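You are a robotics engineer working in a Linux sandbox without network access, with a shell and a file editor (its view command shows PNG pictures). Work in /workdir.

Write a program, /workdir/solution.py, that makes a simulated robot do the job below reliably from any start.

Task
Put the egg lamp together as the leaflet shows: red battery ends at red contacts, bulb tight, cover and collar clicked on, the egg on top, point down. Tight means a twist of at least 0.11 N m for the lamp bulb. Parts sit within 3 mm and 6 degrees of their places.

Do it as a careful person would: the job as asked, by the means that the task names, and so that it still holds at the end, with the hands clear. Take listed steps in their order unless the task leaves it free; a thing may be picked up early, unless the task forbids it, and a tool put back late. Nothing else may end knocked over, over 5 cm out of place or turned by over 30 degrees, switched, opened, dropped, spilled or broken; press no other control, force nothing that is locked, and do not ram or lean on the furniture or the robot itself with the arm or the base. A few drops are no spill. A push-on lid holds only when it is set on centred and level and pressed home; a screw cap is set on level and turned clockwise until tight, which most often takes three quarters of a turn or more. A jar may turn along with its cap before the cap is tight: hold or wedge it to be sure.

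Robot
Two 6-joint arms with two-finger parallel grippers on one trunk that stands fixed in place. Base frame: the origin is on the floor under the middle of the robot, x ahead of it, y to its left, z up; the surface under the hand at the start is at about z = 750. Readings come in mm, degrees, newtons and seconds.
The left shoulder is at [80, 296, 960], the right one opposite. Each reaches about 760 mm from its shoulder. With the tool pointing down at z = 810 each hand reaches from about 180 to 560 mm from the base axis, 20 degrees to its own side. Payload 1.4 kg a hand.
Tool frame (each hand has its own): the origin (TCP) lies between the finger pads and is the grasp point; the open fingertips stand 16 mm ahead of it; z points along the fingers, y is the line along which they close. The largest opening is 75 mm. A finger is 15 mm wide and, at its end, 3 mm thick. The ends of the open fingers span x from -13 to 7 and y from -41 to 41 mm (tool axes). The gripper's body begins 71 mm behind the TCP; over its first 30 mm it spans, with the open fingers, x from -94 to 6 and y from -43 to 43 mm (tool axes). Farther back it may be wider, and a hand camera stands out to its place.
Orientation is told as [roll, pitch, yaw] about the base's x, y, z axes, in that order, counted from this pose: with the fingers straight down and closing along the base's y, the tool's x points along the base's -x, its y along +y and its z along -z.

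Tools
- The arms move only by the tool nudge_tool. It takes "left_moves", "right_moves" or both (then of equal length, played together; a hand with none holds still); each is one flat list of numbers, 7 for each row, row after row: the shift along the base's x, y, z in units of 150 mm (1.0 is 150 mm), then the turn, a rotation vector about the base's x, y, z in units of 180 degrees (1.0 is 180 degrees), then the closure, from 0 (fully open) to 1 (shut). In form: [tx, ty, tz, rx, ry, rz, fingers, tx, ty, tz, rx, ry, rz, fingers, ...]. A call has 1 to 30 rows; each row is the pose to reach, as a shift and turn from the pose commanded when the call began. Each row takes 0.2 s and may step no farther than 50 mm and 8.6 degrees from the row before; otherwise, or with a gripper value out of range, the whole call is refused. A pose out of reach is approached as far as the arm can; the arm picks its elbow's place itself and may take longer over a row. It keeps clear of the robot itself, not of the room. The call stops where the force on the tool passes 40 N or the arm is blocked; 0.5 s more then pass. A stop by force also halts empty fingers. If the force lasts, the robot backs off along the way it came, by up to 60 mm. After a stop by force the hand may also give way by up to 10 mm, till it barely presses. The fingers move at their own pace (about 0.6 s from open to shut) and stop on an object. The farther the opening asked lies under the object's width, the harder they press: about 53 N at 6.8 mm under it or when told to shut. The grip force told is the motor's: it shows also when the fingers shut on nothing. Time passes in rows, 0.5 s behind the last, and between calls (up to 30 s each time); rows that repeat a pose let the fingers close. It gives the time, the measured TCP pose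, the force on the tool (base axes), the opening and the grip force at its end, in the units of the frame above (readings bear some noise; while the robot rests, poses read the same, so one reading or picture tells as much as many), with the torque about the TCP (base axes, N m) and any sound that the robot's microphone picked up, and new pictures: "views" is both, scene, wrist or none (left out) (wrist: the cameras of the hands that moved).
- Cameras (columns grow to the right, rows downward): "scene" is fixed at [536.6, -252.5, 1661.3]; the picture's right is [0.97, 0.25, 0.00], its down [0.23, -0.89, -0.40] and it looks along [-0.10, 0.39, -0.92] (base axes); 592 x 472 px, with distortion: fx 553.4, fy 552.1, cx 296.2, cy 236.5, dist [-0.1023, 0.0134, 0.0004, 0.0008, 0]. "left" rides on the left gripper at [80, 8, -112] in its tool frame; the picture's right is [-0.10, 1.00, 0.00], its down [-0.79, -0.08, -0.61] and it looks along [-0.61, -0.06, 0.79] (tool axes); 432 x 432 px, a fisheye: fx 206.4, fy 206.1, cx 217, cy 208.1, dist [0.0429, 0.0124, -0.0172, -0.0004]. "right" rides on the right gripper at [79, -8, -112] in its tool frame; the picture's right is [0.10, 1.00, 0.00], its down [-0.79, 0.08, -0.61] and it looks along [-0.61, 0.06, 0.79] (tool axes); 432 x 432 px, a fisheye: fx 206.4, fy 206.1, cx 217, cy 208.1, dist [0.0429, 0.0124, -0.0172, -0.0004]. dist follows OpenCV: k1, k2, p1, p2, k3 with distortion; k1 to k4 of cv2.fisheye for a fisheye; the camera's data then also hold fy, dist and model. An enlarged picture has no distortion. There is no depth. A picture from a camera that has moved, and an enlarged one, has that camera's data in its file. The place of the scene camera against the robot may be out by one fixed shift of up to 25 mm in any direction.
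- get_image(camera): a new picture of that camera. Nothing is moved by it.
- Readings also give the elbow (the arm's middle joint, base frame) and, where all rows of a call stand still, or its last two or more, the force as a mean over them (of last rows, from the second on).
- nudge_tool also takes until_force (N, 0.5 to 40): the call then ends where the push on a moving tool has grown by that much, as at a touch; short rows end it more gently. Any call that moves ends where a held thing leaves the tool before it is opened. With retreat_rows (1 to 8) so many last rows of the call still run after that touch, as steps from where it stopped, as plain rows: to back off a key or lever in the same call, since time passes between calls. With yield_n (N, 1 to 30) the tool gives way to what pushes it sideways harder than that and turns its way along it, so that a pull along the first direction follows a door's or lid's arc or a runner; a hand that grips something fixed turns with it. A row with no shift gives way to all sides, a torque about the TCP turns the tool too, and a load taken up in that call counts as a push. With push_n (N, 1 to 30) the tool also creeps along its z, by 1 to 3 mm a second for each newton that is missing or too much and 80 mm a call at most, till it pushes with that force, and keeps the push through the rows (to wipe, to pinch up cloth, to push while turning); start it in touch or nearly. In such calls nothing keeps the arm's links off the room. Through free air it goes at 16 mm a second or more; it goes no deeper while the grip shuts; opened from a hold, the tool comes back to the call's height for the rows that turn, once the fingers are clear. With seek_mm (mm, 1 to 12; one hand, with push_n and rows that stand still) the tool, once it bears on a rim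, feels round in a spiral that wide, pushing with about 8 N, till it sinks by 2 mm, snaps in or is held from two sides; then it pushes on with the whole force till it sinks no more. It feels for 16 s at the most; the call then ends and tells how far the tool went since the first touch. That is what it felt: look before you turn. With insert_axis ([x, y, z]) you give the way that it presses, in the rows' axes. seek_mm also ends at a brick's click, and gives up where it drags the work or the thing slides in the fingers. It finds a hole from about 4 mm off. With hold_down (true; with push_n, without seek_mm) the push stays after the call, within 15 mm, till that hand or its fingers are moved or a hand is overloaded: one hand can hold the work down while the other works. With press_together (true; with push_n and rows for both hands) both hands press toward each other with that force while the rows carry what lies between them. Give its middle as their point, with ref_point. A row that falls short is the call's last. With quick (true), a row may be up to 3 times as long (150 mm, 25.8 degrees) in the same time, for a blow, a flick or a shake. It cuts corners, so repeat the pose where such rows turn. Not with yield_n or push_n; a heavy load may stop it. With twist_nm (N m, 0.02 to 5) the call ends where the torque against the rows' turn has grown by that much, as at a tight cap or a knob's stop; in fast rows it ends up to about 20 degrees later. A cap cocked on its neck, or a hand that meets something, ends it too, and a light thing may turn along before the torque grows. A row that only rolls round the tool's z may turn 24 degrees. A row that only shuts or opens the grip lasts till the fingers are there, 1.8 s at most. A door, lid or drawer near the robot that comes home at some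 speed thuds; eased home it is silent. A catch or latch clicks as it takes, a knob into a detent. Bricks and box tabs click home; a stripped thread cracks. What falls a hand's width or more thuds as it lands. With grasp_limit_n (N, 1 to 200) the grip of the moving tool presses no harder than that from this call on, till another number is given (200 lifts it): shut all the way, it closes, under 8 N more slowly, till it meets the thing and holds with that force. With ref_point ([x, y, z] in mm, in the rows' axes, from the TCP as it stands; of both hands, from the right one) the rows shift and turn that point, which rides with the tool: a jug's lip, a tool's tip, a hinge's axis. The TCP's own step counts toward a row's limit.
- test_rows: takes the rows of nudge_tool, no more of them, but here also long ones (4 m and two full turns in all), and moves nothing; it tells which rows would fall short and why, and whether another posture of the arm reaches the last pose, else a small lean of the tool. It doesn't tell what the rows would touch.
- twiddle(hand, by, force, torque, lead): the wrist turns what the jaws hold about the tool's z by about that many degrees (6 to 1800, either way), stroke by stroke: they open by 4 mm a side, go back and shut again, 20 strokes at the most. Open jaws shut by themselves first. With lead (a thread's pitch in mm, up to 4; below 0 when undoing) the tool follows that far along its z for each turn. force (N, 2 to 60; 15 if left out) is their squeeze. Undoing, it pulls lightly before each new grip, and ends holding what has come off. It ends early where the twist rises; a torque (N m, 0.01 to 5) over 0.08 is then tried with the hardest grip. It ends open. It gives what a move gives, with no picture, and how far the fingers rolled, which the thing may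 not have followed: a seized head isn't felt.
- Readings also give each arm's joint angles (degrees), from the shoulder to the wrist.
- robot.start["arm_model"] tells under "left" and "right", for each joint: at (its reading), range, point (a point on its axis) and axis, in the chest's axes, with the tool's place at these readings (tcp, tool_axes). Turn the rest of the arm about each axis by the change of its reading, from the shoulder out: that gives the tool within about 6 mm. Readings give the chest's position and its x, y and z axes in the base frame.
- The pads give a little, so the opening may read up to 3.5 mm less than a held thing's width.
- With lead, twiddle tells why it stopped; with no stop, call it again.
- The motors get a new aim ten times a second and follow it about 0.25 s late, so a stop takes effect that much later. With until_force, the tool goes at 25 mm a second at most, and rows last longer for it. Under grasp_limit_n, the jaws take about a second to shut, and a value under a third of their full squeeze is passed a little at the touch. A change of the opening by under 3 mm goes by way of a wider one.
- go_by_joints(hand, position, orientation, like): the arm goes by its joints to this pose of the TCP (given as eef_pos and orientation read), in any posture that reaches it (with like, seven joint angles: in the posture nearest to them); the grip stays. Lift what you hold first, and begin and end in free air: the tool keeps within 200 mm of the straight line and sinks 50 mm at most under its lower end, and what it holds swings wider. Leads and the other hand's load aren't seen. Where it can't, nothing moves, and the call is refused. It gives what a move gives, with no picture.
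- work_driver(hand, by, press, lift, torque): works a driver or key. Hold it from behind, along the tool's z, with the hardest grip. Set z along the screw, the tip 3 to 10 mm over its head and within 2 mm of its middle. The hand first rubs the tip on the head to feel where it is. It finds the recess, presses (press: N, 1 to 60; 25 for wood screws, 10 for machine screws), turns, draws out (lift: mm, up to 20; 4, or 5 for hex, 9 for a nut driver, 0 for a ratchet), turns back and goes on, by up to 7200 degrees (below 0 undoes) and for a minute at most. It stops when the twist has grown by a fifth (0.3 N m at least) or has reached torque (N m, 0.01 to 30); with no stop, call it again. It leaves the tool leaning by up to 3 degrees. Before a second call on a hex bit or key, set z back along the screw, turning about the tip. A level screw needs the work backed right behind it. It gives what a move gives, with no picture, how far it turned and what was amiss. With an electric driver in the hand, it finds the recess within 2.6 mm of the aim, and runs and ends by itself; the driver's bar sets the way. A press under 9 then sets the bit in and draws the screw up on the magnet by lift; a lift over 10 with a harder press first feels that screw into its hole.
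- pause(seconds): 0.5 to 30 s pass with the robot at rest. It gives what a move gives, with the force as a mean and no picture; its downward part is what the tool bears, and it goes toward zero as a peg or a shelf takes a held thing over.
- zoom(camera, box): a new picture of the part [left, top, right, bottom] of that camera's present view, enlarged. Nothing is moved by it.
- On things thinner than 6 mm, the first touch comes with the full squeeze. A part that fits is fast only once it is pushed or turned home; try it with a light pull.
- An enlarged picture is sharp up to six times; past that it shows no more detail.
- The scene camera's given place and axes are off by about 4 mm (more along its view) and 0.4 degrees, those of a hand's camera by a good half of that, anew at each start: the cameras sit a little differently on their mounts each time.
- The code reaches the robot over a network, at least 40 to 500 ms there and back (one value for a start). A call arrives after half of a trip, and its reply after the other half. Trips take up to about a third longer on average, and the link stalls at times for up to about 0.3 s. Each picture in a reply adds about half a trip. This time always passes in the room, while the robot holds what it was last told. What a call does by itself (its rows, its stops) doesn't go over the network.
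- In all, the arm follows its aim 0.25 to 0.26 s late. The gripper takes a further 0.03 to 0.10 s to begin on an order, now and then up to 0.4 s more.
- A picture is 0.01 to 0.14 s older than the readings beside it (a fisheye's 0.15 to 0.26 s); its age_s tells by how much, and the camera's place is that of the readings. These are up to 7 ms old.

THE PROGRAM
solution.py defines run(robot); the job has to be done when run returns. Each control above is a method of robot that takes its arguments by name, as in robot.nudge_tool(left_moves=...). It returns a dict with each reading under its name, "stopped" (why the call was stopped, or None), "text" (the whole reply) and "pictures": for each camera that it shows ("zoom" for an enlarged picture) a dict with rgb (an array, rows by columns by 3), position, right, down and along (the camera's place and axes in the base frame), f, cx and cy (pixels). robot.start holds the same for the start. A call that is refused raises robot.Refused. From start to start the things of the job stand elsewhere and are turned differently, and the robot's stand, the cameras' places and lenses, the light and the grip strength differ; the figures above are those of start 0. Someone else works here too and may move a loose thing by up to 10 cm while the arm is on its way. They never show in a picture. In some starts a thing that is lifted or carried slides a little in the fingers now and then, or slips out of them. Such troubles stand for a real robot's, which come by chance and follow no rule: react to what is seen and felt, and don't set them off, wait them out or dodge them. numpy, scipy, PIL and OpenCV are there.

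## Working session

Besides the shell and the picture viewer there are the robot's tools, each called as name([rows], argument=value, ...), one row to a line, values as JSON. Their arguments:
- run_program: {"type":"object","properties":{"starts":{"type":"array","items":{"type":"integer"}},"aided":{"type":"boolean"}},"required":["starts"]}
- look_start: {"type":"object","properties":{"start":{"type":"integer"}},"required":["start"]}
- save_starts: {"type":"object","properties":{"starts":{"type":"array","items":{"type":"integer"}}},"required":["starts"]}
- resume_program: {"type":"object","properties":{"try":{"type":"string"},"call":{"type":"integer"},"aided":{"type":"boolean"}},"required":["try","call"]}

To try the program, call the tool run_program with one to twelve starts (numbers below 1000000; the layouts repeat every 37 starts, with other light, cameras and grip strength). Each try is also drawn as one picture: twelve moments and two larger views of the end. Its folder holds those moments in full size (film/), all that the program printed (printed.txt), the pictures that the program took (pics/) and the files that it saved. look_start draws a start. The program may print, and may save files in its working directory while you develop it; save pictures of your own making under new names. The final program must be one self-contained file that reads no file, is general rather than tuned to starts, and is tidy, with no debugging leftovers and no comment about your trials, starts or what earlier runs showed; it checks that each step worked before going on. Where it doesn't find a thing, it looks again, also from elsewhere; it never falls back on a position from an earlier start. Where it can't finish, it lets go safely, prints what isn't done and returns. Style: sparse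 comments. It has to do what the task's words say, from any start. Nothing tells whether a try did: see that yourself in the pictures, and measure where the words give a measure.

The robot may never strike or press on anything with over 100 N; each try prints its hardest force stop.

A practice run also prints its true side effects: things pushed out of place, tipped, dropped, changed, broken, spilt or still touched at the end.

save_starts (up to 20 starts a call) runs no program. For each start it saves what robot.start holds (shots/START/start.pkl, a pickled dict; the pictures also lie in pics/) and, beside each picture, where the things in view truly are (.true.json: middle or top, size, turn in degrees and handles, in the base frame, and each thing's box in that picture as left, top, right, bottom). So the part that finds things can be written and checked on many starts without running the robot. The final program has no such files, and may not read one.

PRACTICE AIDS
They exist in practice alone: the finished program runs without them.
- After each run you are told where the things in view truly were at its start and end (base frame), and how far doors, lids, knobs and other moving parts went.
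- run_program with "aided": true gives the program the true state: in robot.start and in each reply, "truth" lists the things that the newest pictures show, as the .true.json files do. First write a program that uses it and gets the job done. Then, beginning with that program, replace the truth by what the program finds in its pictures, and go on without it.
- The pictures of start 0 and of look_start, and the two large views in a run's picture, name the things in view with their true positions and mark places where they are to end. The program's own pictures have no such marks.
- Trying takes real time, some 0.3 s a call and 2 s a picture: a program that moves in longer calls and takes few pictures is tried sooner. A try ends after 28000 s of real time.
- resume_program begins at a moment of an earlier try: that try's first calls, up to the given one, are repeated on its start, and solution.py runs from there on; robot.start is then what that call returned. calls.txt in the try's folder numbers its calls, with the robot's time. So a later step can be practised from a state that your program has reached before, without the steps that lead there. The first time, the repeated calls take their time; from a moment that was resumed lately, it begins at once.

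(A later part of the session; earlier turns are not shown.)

View /workdir/tmp/a.png

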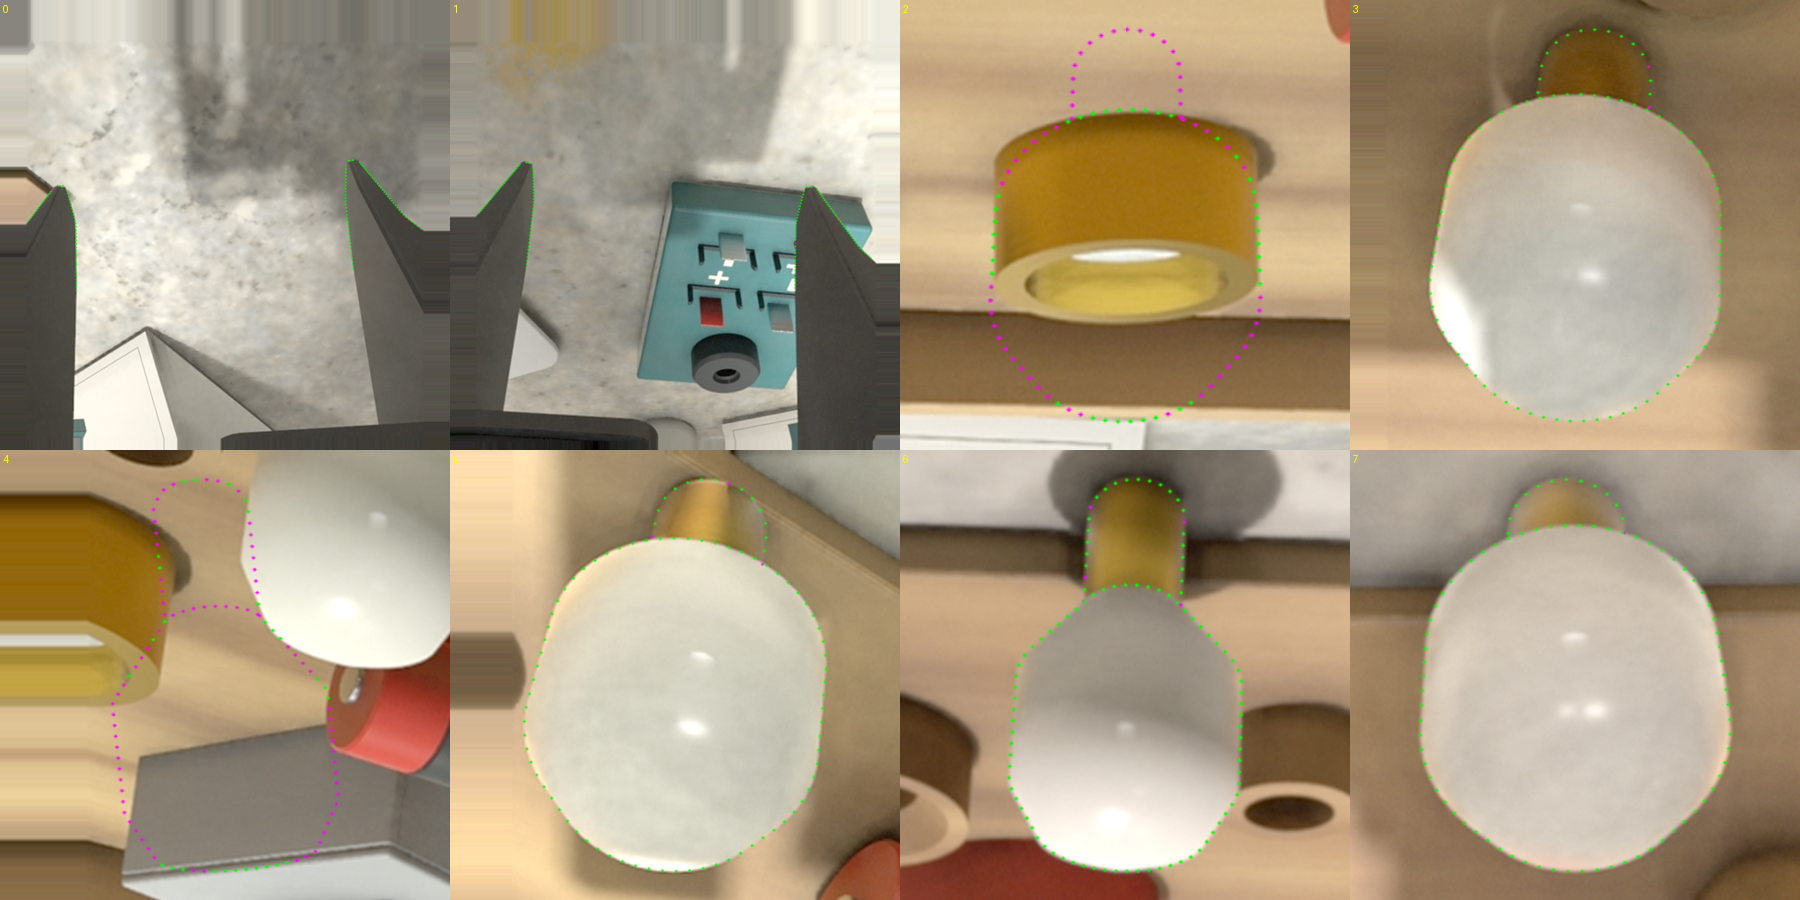

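```bash
cd /workdir; ls; wc -l src/* exp/* *.py; ls runs shots
```

```text
dev.py
exp
g1.py
g2.py
g3.py
g4.py
g5.py
g6.py
g7.py
g8.py
k0.py
mont.py
pics
runs
shots
solution.py
src
start0
tab.py
tmp
  147 src/a_kin.py
   67 src/b_cam.py
  163 src/c_shape.py
  142 src/e_fit.py
   64 exp/common.py
   17 exp/e1.py
   27 exp/e2.py
   34 exp/e3.py
   33 exp/e4.py
   76 dev.py
   10 g1.py
   23 g2.py
   23 g3.py
   21 g4.py
   25 g5.py
   18 g6.py
    9 g7.py
   32 g8.py
   23 k0.py
   16 mont.py
  310 solution.py
   15 tab.py
 1295 total
runs:
001_start0
003_start3
004_start0
005_start0
005_start13
005_start14
005_start3
006_start0
006_start12
006_start3
007_start0
007_start14
007_start3

shots:
0
1
10
11
12
13
14
15
16
17
18
19
2
3
4
5
6
7
8
9
```

```bash
cd /workdir; cat src/a_kin.py src/b_cam.py src/c_shape.py src/e_fit.py
```

```text
import math

import cv2
import numpy as np
from scipy import ndimage, optimize
from scipy.spatial import ConvexHull
from scipy.spatial.transform import Rotation

UP = np.array([0.0, 0.0, 1.0])
FINGERS_DOWN = np.diag([-1.0, 1.0, -1.0])


# ---------------------------------------------------------------- frames

def rot(vector):
    """Rotation matrix of a rotation vector in degrees."""
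    return cv2.Rodrigues(np.radians(np.asarray(vector, float)))[0]


def rotvec(R):
    return Rotation.from_matrix(R).as_rotvec(degrees=True)


def rx(a):
    c, s = math.cos(math.radians(a)), math.sin(math.radians(a))
    return np.array([[1, 0, 0], [0, c, -s], [0, s, c]])


def ry(a):
    c, s = math.cos(math.radians(a)), math.sin(math.radians(a))
    return np.array([[c, 0, s], [0, 1, 0], [-s, 0, c]])


def rz(a):
    c, s = math.cos(math.radians(a)), math.sin(math.radians(a))
    return np.array([[c, -s, 0], [s, c, 0], [0, 0, 1]])


def pose(p=(0, 0, 0), R=None):
    T = np.eye(4)
    T[:3, 3] = p
    if R is not None:
        T[:3, :3] = R
    return T


def inv(T):
    return pose(-T[:3, :3].T @ T[:3, 3], T[:3, :3].T)


def apply(T, points):
    return np.asarray(points, float) @ T[:3, :3].T + T[:3, 3]


def shifted(T, by):
    return pose(T[:3, 3] + by, T[:3, :3])


def unit(v):
    v = np.asarray(v, float)
    return v / (np.linalg.norm(v, axis=-1, keepdims=True) + 1e-12)


def norm(v):
    return float(np.linalg.norm(v))


def wrap(a, period=360.0):
    return (a + period / 2) % period - period / 2


def yaw_of(T):
    return math.degrees(math.atan2(T[1, 0], T[0, 0]))


def angle(a, b):
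    return math.degrees(math.atan2(norm(np.cross(a, b)), float(np.dot(a, b))))


def swing(a, b):
    """The least rotation that takes direction a to direction b."""
    return rot(unit(np.cross(a, b)) * angle(a, b))


def between(A, B, t):
    turn = rotvec(B[:3, :3] @ A[:3, :3].T)
    return pose(A[:3, 3] + t * (B[:3, 3] - A[:3, 3]), rot(turn * t) @ A[:3, :3])


# ---------------------------------------------------------------- arm kinematics

SIDE = {"left": -1.0, "right": 1.0}
JOINT_MIN = np.array([-148.0, -88, 14, -88, 2, -118])
JOINT_MAX = np.array([173.0, 118, 175, 88, 178, 118])
UPPER_ARM = 264.0
FOREARM = np.array([245.0, 0, 60])
WRIST_DROP = 74.0
HAND = np.array([-44.0, 0, -166.3])


def shoulder(hand):
    return np.array([60.0, -300.0 * SIDE[hand], 960.0])


def chain(hand, q):
    """Points and axes of the six joints, and the tool's pose."""
    s = SIDE[hand]
    p0 = shoulder(hand)
    R0 = rz(s * q[0])
    p1 = p0 + 20 * R0[:, 0]
    p2 = p1 + UPPER_ARM * (R0 @ ry(q[1]))[:, 2]
    p3 = p2 + R0 @ ry(q[1] + q[2] - 90) @ FOREARM
    R3 = R0 @ ry(q[1] + q[2] + q[3] - 180)
    p4 = p3 - WRIST_DROP * R3[:, 2]
    R5 = R3 @ rx(-s * (q[4] - 90)) @ rz(-s * q[5])
    axes = [s * UP, R0[:, 1], R0[:, 1], R0[:, 1], -s * R3[:, 0], -s * R5[:, 2]]
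    return np.array([p0, p1, p2, p3, p4, p4]), np.array(axes), pose(p4 + R5 @ HAND, R5 @ FINGERS_DOWN)


def forward(hand, q):
    return chain(hand, q)[2]


def inverse(hand, T):
    """Elbow-up joint angles for a tool pose, or None beyond the arm's length."""
    s = SIDE[hand]
    R5 = T[:3, :3] @ FINGERS_DOWN
    w = T[:3, 3] - R5 @ HAND - shoulder(hand)
    a0 = math.degrees(math.atan2(w[1], w[0]))
    M = rz(-a0) @ R5
    pitch = math.atan2(M[0, 2], M[2, 2])
    a4 = math.degrees(math.asin(max(-1.0, min(1.0, -M[1, 2]))))
    a5 = math.degrees(math.atan2(M[1, 0], M[1, 1]))
    r = math.hypot(w[0], w[1]) - 20 + WRIST_DROP * math.sin(pitch)
    z = w[2] + WRIST_DROP * math.cos(pitch)
    fore = norm(FOREARM)
    c = (r * r + z * z - UPPER_ARM ** 2 - fore ** 2) / (2 * UPPER_ARM * fore)
    if abs(c) > 1:
        return None
    bend = math.acos(c)
    q1 = math.degrees(math.atan2(r, z) - math.atan2(fore * math.sin(bend), UPPER_ARM + fore * c))
    q2 = math.degrees(bend + math.atan2(FOREARM[2], FOREARM[0]))
    return np.array([s * a0, q1, q2, math.degrees(pitch) + 180 - q1 - q2, 90 - s * a4, -s * a5])


def joint_room(q):
    return -99.0 if q is None else float(min((q - JOINT_MIN).min(), (JOINT_MAX - q).min()))


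# ---------------------------------------------------------------- cameras

class View:
    """A picture with its lens model and the camera's pose T."""

    def __init__(self, picture):
        self.rgb = np.asarray(picture["rgb"], np.uint8)
        axes = np.array([picture["right"], picture["down"], picture["along"]], float).T
        u, _, vt = np.linalg.svd(axes)
        self.T = pose(picture["position"], u @ vt)
        self.f = np.array([picture["f"], picture.get("fy") or picture["f"]], float)
        self.c = np.array([picture["cx"], picture["cy"]], float)
        self.dist = picture.get("dist")
        self.fisheye = picture.get("model") == "fisheye"
        self.size = np.array(self.rgb.shape[1::-1])
        self.screens = []

    def distort(self, x):
        if self.dist is None:
            return x
        k1, k2, p1, p2, k3 = self.dist
        a, b = x[..., 0], x[..., 1]
        r2 = a * a + b * b
        g = 1 + r2 * (k1 + r2 * (k2 + r2 * k3))
        return np.stack([a * g + 2 * p1 * a * b + p2 * (r2 + 2 * a * a),
                         b * g + p1 * (r2 + 2 * b * b) + 2 * p2 * a * b], -1)

    def stretch(self, theta):
        k, t = self.dist, theta * theta
        return 1 + t * (k[0] + t * (k[1] + t * (k[2] + t * k[3])))

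    def project(self, points):
        P = (np.asarray(points, float) - self.T[:3, 3]) @ self.T[:3, :3]
        if self.fisheye:
            r = np.linalg.norm(P[..., :2], axis=-1, keepdims=True) + 1e-9
            theta = np.minimum(np.arctan2(r, P[..., 2:]), 1.45)
            x = P[..., :2] / r * theta * self.stretch(theta)
        else:
            x = self.distort(np.clip(P[..., :2] / np.maximum(P[..., 2:], 1.0), -3, 3))
        return x * self.f + self.c

    def rays(self, pixels):
        seen = (np.asarray(pixels, float) - self.c) / self.f
        if self.fisheye:
            r = np.linalg.norm(seen, axis=-1, keepdims=True) + 1e-9
            theta = np.minimum(r, 1.4)
            for _ in range(6):
                theta = np.minimum(r / self.stretch(theta), 1.4)
            d = np.concatenate([seen / r * np.sin(theta), np.cos(theta)], -1)
        else:
            x = seen
            for _ in range(6):
                x = x + seen - self.distort(x)
            d = unit(np.concatenate([x, np.ones_like(x[..., :1])], -1))
        return d @ self.T[:3, :3].T

    def on_level(self, pixels, z):
        d = self.rays(pixels)
        return self.T[:3, 3] + d * (z - self.T[2, 3]) / d[..., 2:]

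    def inside(self, pixels, margin=2):
        ok = ((pixels >= margin) & (pixels <= self.size - 1 - margin)).all(-1)
        if self.fisheye:
            ok &= np.linalg.norm((pixels - self.c) / self.f, axis=-1) < 1.08
        return ok


# ---------------------------------------------------------------- solids and their outlines

def circle(r, z, step):
    a = np.linspace(0, 2 * np.pi, max(8, int(2 * np.pi * r / step)), endpoint=False)
    c, s = np.cos(a), np.sin(a)
    return np.c_[r * c, r * s, z + 0 * a], np.c_[-s, c, 0 * a]


def segment(a, b, step):
    a, b = np.asarray(a, float), np.asarray(b, float)
    n = max(1, int(norm(b - a) / step))
    return a + (b - a) * ((np.arange(n) + 0.5) / n)[:, None], np.tile(unit(b - a), (n, 1))


class Block:
    """A box whose edges are rounded by `bevel`."""

    def __init__(self, low, high, bevel=0.0, drawn=True):
        self.middle = (np.array(low) + np.array(high)) / 2.0
        self.half = abs(np.array(high) - np.array(low)) / 2.0
        self.bevel, self.drawn = bevel, drawn

    def distance(self, P):
        d = abs(P - self.middle) - self.half
        return np.linalg.norm(np.maximum(d, 0), axis=-1) + np.minimum(d.max(-1), 0)

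    def hides(self, P, eye, margin):
        d = eye - P + 1e-9
        half = self.half + margin - (self.bevel if margin < 0 else 0)
        a, b = (self.middle - half - P) / d, (self.middle + half - P) / d
        near, far = np.minimum(a, b).max(-1), np.maximum(a, b).min(-1)
        return (near < far) & (far > 0) & (near < 1)

    def edges(self, eye, step):
        if not self.drawn:
            return
        e = eye - self.middle
        for k in range(3):
            i, j = (k + 1) % 3, (k + 2) % 3
            for si, sj in ((1, 1), (1, -1), (-1, 1), (-1, -1)):
                faces = int(si * e[i] > self.half[i]) + int(sj * e[j] > self.half[j])
                if faces == 0 or (faces == 2 and self.bevel > 1.2):
                    continue
                out, along = np.zeros(3), np.zeros(3)
                out[i], out[j], along[k] = si, sj, self.half[k] - self.bevel
                core = out * (self.half - self.bevel)
                n = unit(np.cross(along, e - core)) if faces == 1 else unit(out)
                p = self.middle + core + self.bevel * n * np.sign(n @ out)
                if along[k] > 2.5:
                    yield segment(p - along, p + along, step)


class Hull:
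    """A convex solid that only hides things."""

    def __init__(self, corners):
        planes = np.unique(ConvexHull(corners).equations.round(4), axis=0)
        self.normals, self.offsets = planes[:, :3], planes[:, 3]

    def distance(self, P):
        return (P @ self.normals.T + self.offsets).max(-1)

    def hides(self, P, eye, margin):
        rate = (eye - P) @ self.normals.T + 1e-9
        t = (margin - P @ self.normals.T - self.offsets) / rate
        return np.where(rate < 0, t, 0).max(-1) < np.where(rate > 0, t, 1).min(-1)

    def edges(self, eye, step):
        return ()


class Turned:
    """A solid of revolution about z, from a closed (r, z) outline, with circles drawn at `rings`."""

    CELL = 0.25

    def __init__(self, outline, rings=(), at=(0, 0, 0), drawn=True):
        self.outline = np.array(outline, float)
        self.rings, self.at, self.drawn = rings, np.array(at, float), drawn
        self.low = np.array([0.0, self.outline[:, 1].min() - 6])
        self.high = self.outline.max(0) + 6
        filled = np.zeros(((self.high - self.low) / self.CELL + 2).astype(int)[::-1], np.uint8)
        cv2.fillPoly(filled, [np.round((self.outline - self.low) / self.CELL).astype(np.int32)], 1)
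        outside, inside = ndimage.distance_transform_edt(1 - filled), ndimage.distance_transform_edt(filled)
        self.field = (outside - np.maximum(inside - 1, 0)) * self.CELL
        self.span = math.hypot(2 * self.high[0] - 12, self.high[1] - self.low[1] - 12)

    def distance(self, P):
        P = P - self.at
        rz_ = np.stack([np.hypot(P[..., 0], P[..., 1]), P[..., 2]], -1)
        near = np.clip(rz_, self.low, self.high)
        i = np.round((near - self.low) / self.CELL).astype(int)
        return self.field[i[..., 1], i[..., 0]] + np.linalg.norm(rz_ - near, axis=-1)

    def hides(self, P, eye, margin):
        d = unit(eye - P)
        centre = self.at + UP * (self.low[1] + self.high[1]) / 2
        t = ((centre - P) * d).sum(-1)
        close = np.linalg.norm(P + d * np.maximum(t, 0)[:, None] - centre, axis=-1) < self.span / 2 + 3
        steps = np.maximum(t[close, None] + np.arange(-self.span / 2, self.span / 2, 1.5), 1.0)
        hidden = np.zeros(len(P), bool)
        hidden[close] = (self.distance(P[close, None] + d[close, None] * steps[..., None]) < margin).any(1)
        return hidden

    def silhouette(self, eye, step):
        """Outline of the convex hull: the points where planes through the eye touch it."""
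        e = eye - self.at
        look = unit(UP * self.outline[:, 1].mean() - e)
        a = unit(np.cross(look, [0.01, 0.02, 1.0]))
        b = np.cross(look, a)
        turn = np.linspace(0, 2 * np.pi, 120, endpoint=False)
        ring = np.c_[np.cos(turn), np.sin(turn), 0 * turn]
        P = (self.outline[:, 0, None, None] * ring + self.outline[:, 1, None, None] * UP).reshape(-1, 3)
        flat = np.c_[(P - e) @ a, (P - e) @ b] / ((P - e) @ look)[:, None] * norm(e)
        hull = cv2.convexHull(flat.astype(np.float32), returnPoints=False)[:, 0]
        hull = np.r_[hull, hull[0]]
        way = np.r_[0, np.cumsum(np.linalg.norm(np.diff(flat[hull], axis=0), axis=1))]
        at = np.linspace(0, way[-1], max(8, int(way[-1] / step)), endpoint=False)

        def along(values, s):
            return np.stack([np.interp(s % way[-1], way, v) for v in values[hull].T], -1)

        tangent = along(flat, at + 0.7) - along(flat, at - 0.7)
        return along(P, at) + self.at, unit(tangent @ np.array([a, b]))

    def edges(self, eye, step):
        if not self.drawn:
            return
        rim = self.silhouette(eye, step)
        yield rim
        for r, z in self.rings:
            P, tangent = circle(r, z, step)
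            P = P + self.at
            apart = np.linalg.norm(unit(P - eye)[:, None] - unit(rim[0] - eye), axis=-1).min(1)
            own = apart * norm(eye - self.at) > 0.55 * step
            yield P[own], tangent[own]


class Shape:
    """Solids and printed lines that move as one."""

    def __init__(self, solids, lines=(), step=2.0):
        self.solids, self.lines, self.step = solids, lines, step

    def distance(self, P):
        return np.min([s.distance(P) for s in self.solids], axis=0)

    def hides(self, P, eye, margin=-0.3):
        hidden = np.zeros(len(P), bool)
        for s in self.solids:
            hidden[~hidden] = s.hides(P[~hidden], eye, margin)
        return hidden

    def edges(self, eye, coarser=1.0):
        """Points and tangents of the edges that show from `eye`, in the shape's frame."""
        step = self.step * coarser
        runs = [run for s in self.solids for run in s.edges(eye, step)]
        runs += [segment(a, b, step / 2) for a, b in self.lines]
        P, tangent = np.concatenate([r[0] for r in runs]), np.concatenate([r[1] for r in runs])
        shown = ~self.hides(P, eye)
        return P[shown], tangent[shown]


# ---------------------------------------------------------------- fitting shapes to pictures

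def sample(image, pixels):
    p = np.asarray(pixels, np.float32)
    flat = p.reshape(-1, 2)
    pad = -len(flat) % 1024
    grid = np.r_[flat, np.zeros((pad, 2), np.float32)].reshape(-1, 1024, 2)
    out = cv2.remap(image, grid, None, cv2.INTER_LINEAR, borderMode=cv2.BORDER_REPLICATE)
    return out.reshape(len(flat) + pad, -1)[:len(flat)].reshape(p.shape[:-1] + image.shape[2:])


def smooth(view):
    if not hasattr(view, "smooth"):
        view.smooth = cv2.GaussianBlur(view.rgb.astype(np.float32), (0, 0), 0.7) + 10.0
    return view.smooth


def opponents(rgb):
    r, g, b = rgb[..., 0], rgb[..., 1], rgb[..., 2]
    return np.stack([(r + g + b) / 3, 1.6 * (r - g), 1.6 * (g - b)], -1)


def tones(view):
    """Log brightness, redness and yellowness; shadows barely change the last two."""
    if not hasattr(view, "tones"):
        view.tones = opponents(np.log(smooth(view)))
    return view.tones


def grain(view, blur):
    """Edge direction as a doubled angle, of length 0 to 1 by the edge's strength."""
    if not hasattr(view, "grain"):
        gx, gy = (cv2.Sobel(tones(view), cv2.CV_32F, i, 1 - i, scale=0.125) for i in (1, 0))
        xx, xy, yy = (gx * gx).sum(-1), (gx * gy).sum(-1), (gy * gy).sum(-1)
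        view.grain = np.dstack([xx - yy, 2 * xy]) / (xx + yy + 0.03 ** 2)[..., None]
    return cv2.GaussianBlur(view.grain, (0, 0), blur)


def showing(view, P, screens):
    """Which points lie in the picture and behind none of the screens (shape, pose)."""
    ok = view.inside(view.project(P), 3) & ((P - view.T[:3, 3]) @ view.T[:3, 2] > 10)
    for shape, T in screens:
        back = inv(T)
        ok[ok] = ~shape.hides(apply(back, P[ok]), apply(back, view.T[:3, 3]), 1.0)
    return ok


def outline(view, shape, T, screens=(), coarser=1.0):
    P, tangent = shape.edges(apply(inv(T), view.T[:3, 3]), coarser)
    ok = showing(view, apply(T, P), screens)
    return P[ok], tangent[ok]


def normals(view, T, P, tangent):
    u = view.project(apply(T, P))
    t = unit(view.project(apply(T, P + 0.2 * tangent)) - u)
    return u, np.stack([-t[..., 1], t[..., 0]], -1)


def edge_offsets(view, u, n, sigma):
    """For each point: how far along its normal the nearest clear edge lies, and how surely."""
    reach = math.ceil(2.5 * sigma + 2)
    d = np.arange(-reach, reach + 0.01, 0.5)
    t = np.c_[n[:, 1], -n[:, 0]]
    lines = u[:, None, None] + n[:, None, None] * d[:, None] + t[:, None, None] * np.array([-1.5, 0, 1.5])[:, None, None]
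    values = sample(smooth(view), lines)
    values = opponents(values / values.mean((1, 2), keepdims=True))
    across = (np.gradient(values.mean(1), 0.5, axis=1) ** 2).sum(-1)
    along = (((values[:, 2] - values[:, 0]) / 3) ** 2).sum(-1)
    g = ndimage.gaussian_filter1d(np.sqrt(np.maximum(across - 2 * along, 0)), 1.0, axis=1)
    before, here, after = g[:, :-2], g[:, 1:-1], g[:, 2:]
    peak = (here >= before) & (here > after)
    at = d[1:-1] + 0.25 * (after - before) / np.maximum(2 * here - before - after, 1e-9) * peak
    clear = here ** 2 / (here ** 2 + 0.02 ** 2) * peak * np.exp(-0.5 * (at / sigma) ** 2)
    best = np.argmax(clear * np.sqrt(here), axis=1)[:, None]
    return np.take_along_axis(at, best, 1)[:, 0], np.take_along_axis(clear, best, 1)[:, 0]


def spread(shift, turn, axes=None):
    """Information matrix of a pose known within so many mm and degrees along the given axes."""
    sd = np.r_[np.broadcast_to(shift, 3), np.broadcast_to(turn, 3)].astype(float)
    A = np.kron(np.eye(2), np.eye(3) if axes is None else axes)
    return A @ np.diag(sd ** -2) @ A.T


def difference(T, T0):
    return np.r_[T[:3, 3] - T0[:3, 3], rotvec(T[:3, :3] @ T0[:3, :3].T)]


def stepped(T, x):
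    return pose(T[:3, 3] + x[:3], rot(x[3:]) @ T[:3, :3])


class Fit:
    def __init__(self, T, score, count, information):
        self.T, self.score, self.count, self.information = T, score, count, information


def refine(views, shape, T, prior, expected=None, screens=(), sigmas=(5, 3, 2, 1.4, 1.0)):
    """Draw the shape's outline onto the edges of the pictures."""
    expected = T if expected is None else expected
    H, sure = np.zeros((6, 6)), []
    for sigma in sigmas:
        shown = [(v,) + outline(v, shape, T, list(screens) + v.screens) for v in views]
        shown = [s for s in shown if len(s[1]) > 5]
        for _ in range(3):
            H, pull, sure = np.zeros((6, 6)), np.zeros(6), []
            for view, P, tangent in shown:
                u, n = normals(view, T, P, tangent)
                offset, weight = edge_offsets(view, u, n, sigma)
                W = apply(T, P)
                J = np.stack([((view.project(W + 0.1 * e) - u) * n).sum(-1) * 10 for e in np.eye(3)], -1)
                J = np.c_[J, np.cross(W - T[:3, 3], J) * math.pi / 180]
                H += J.T @ (J * weight[:, None]) / 4
                pull += J.T @ (weight * offset) / 4
                sure.extend(weight)
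            T = stepped(T, np.linalg.solve(H + prior, pull - prior @ difference(T, expected)))
    return Fit(T, float(np.mean(sure)) if sure else 0.0, len(sure), H)


def sweep(view, shape, poses, shifts, blur, screens=(), coarser=2.0):
    """How well the outline meets edges, for each of the poses under each of the shifts."""
    field = grain(view, blur)
    scores = np.zeros((len(poses), len(shifts)))
    for i, T in enumerate(poses):
        P, tangent = outline(view, shape, T, list(screens) + view.screens, coarser)
        if len(P) > 5:
            u, n = normals(view, T, P, tangent)
            W = apply(T, P)
            J = np.stack([(view.project(W + 5 * e) - view.project(W - 5 * e)) / 10 for e in np.eye(3)])
            moved = u.astype(np.float32) + np.tensordot(shifts.astype(np.float32), J.astype(np.float32), 1)
            want = np.c_[n[:, 0] ** 2 - n[:, 1] ** 2, 2 * n[:, 0] * n[:, 1]]
            scores[i] = sample(field, moved).reshape(len(shifts), -1) @ want.ravel().astype(np.float32) / len(P)
    return scores


def lattice(reach, step, axes=None):
    g = np.arange(-math.ceil(reach / step), math.ceil(reach / step) + 1) * step
    x, y = np.meshgrid(g, g)
    return np.c_[x.ravel(), y.ravel(), 0 * x.ravel()] @ (np.eye(3) if axes is None else axes).T
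```

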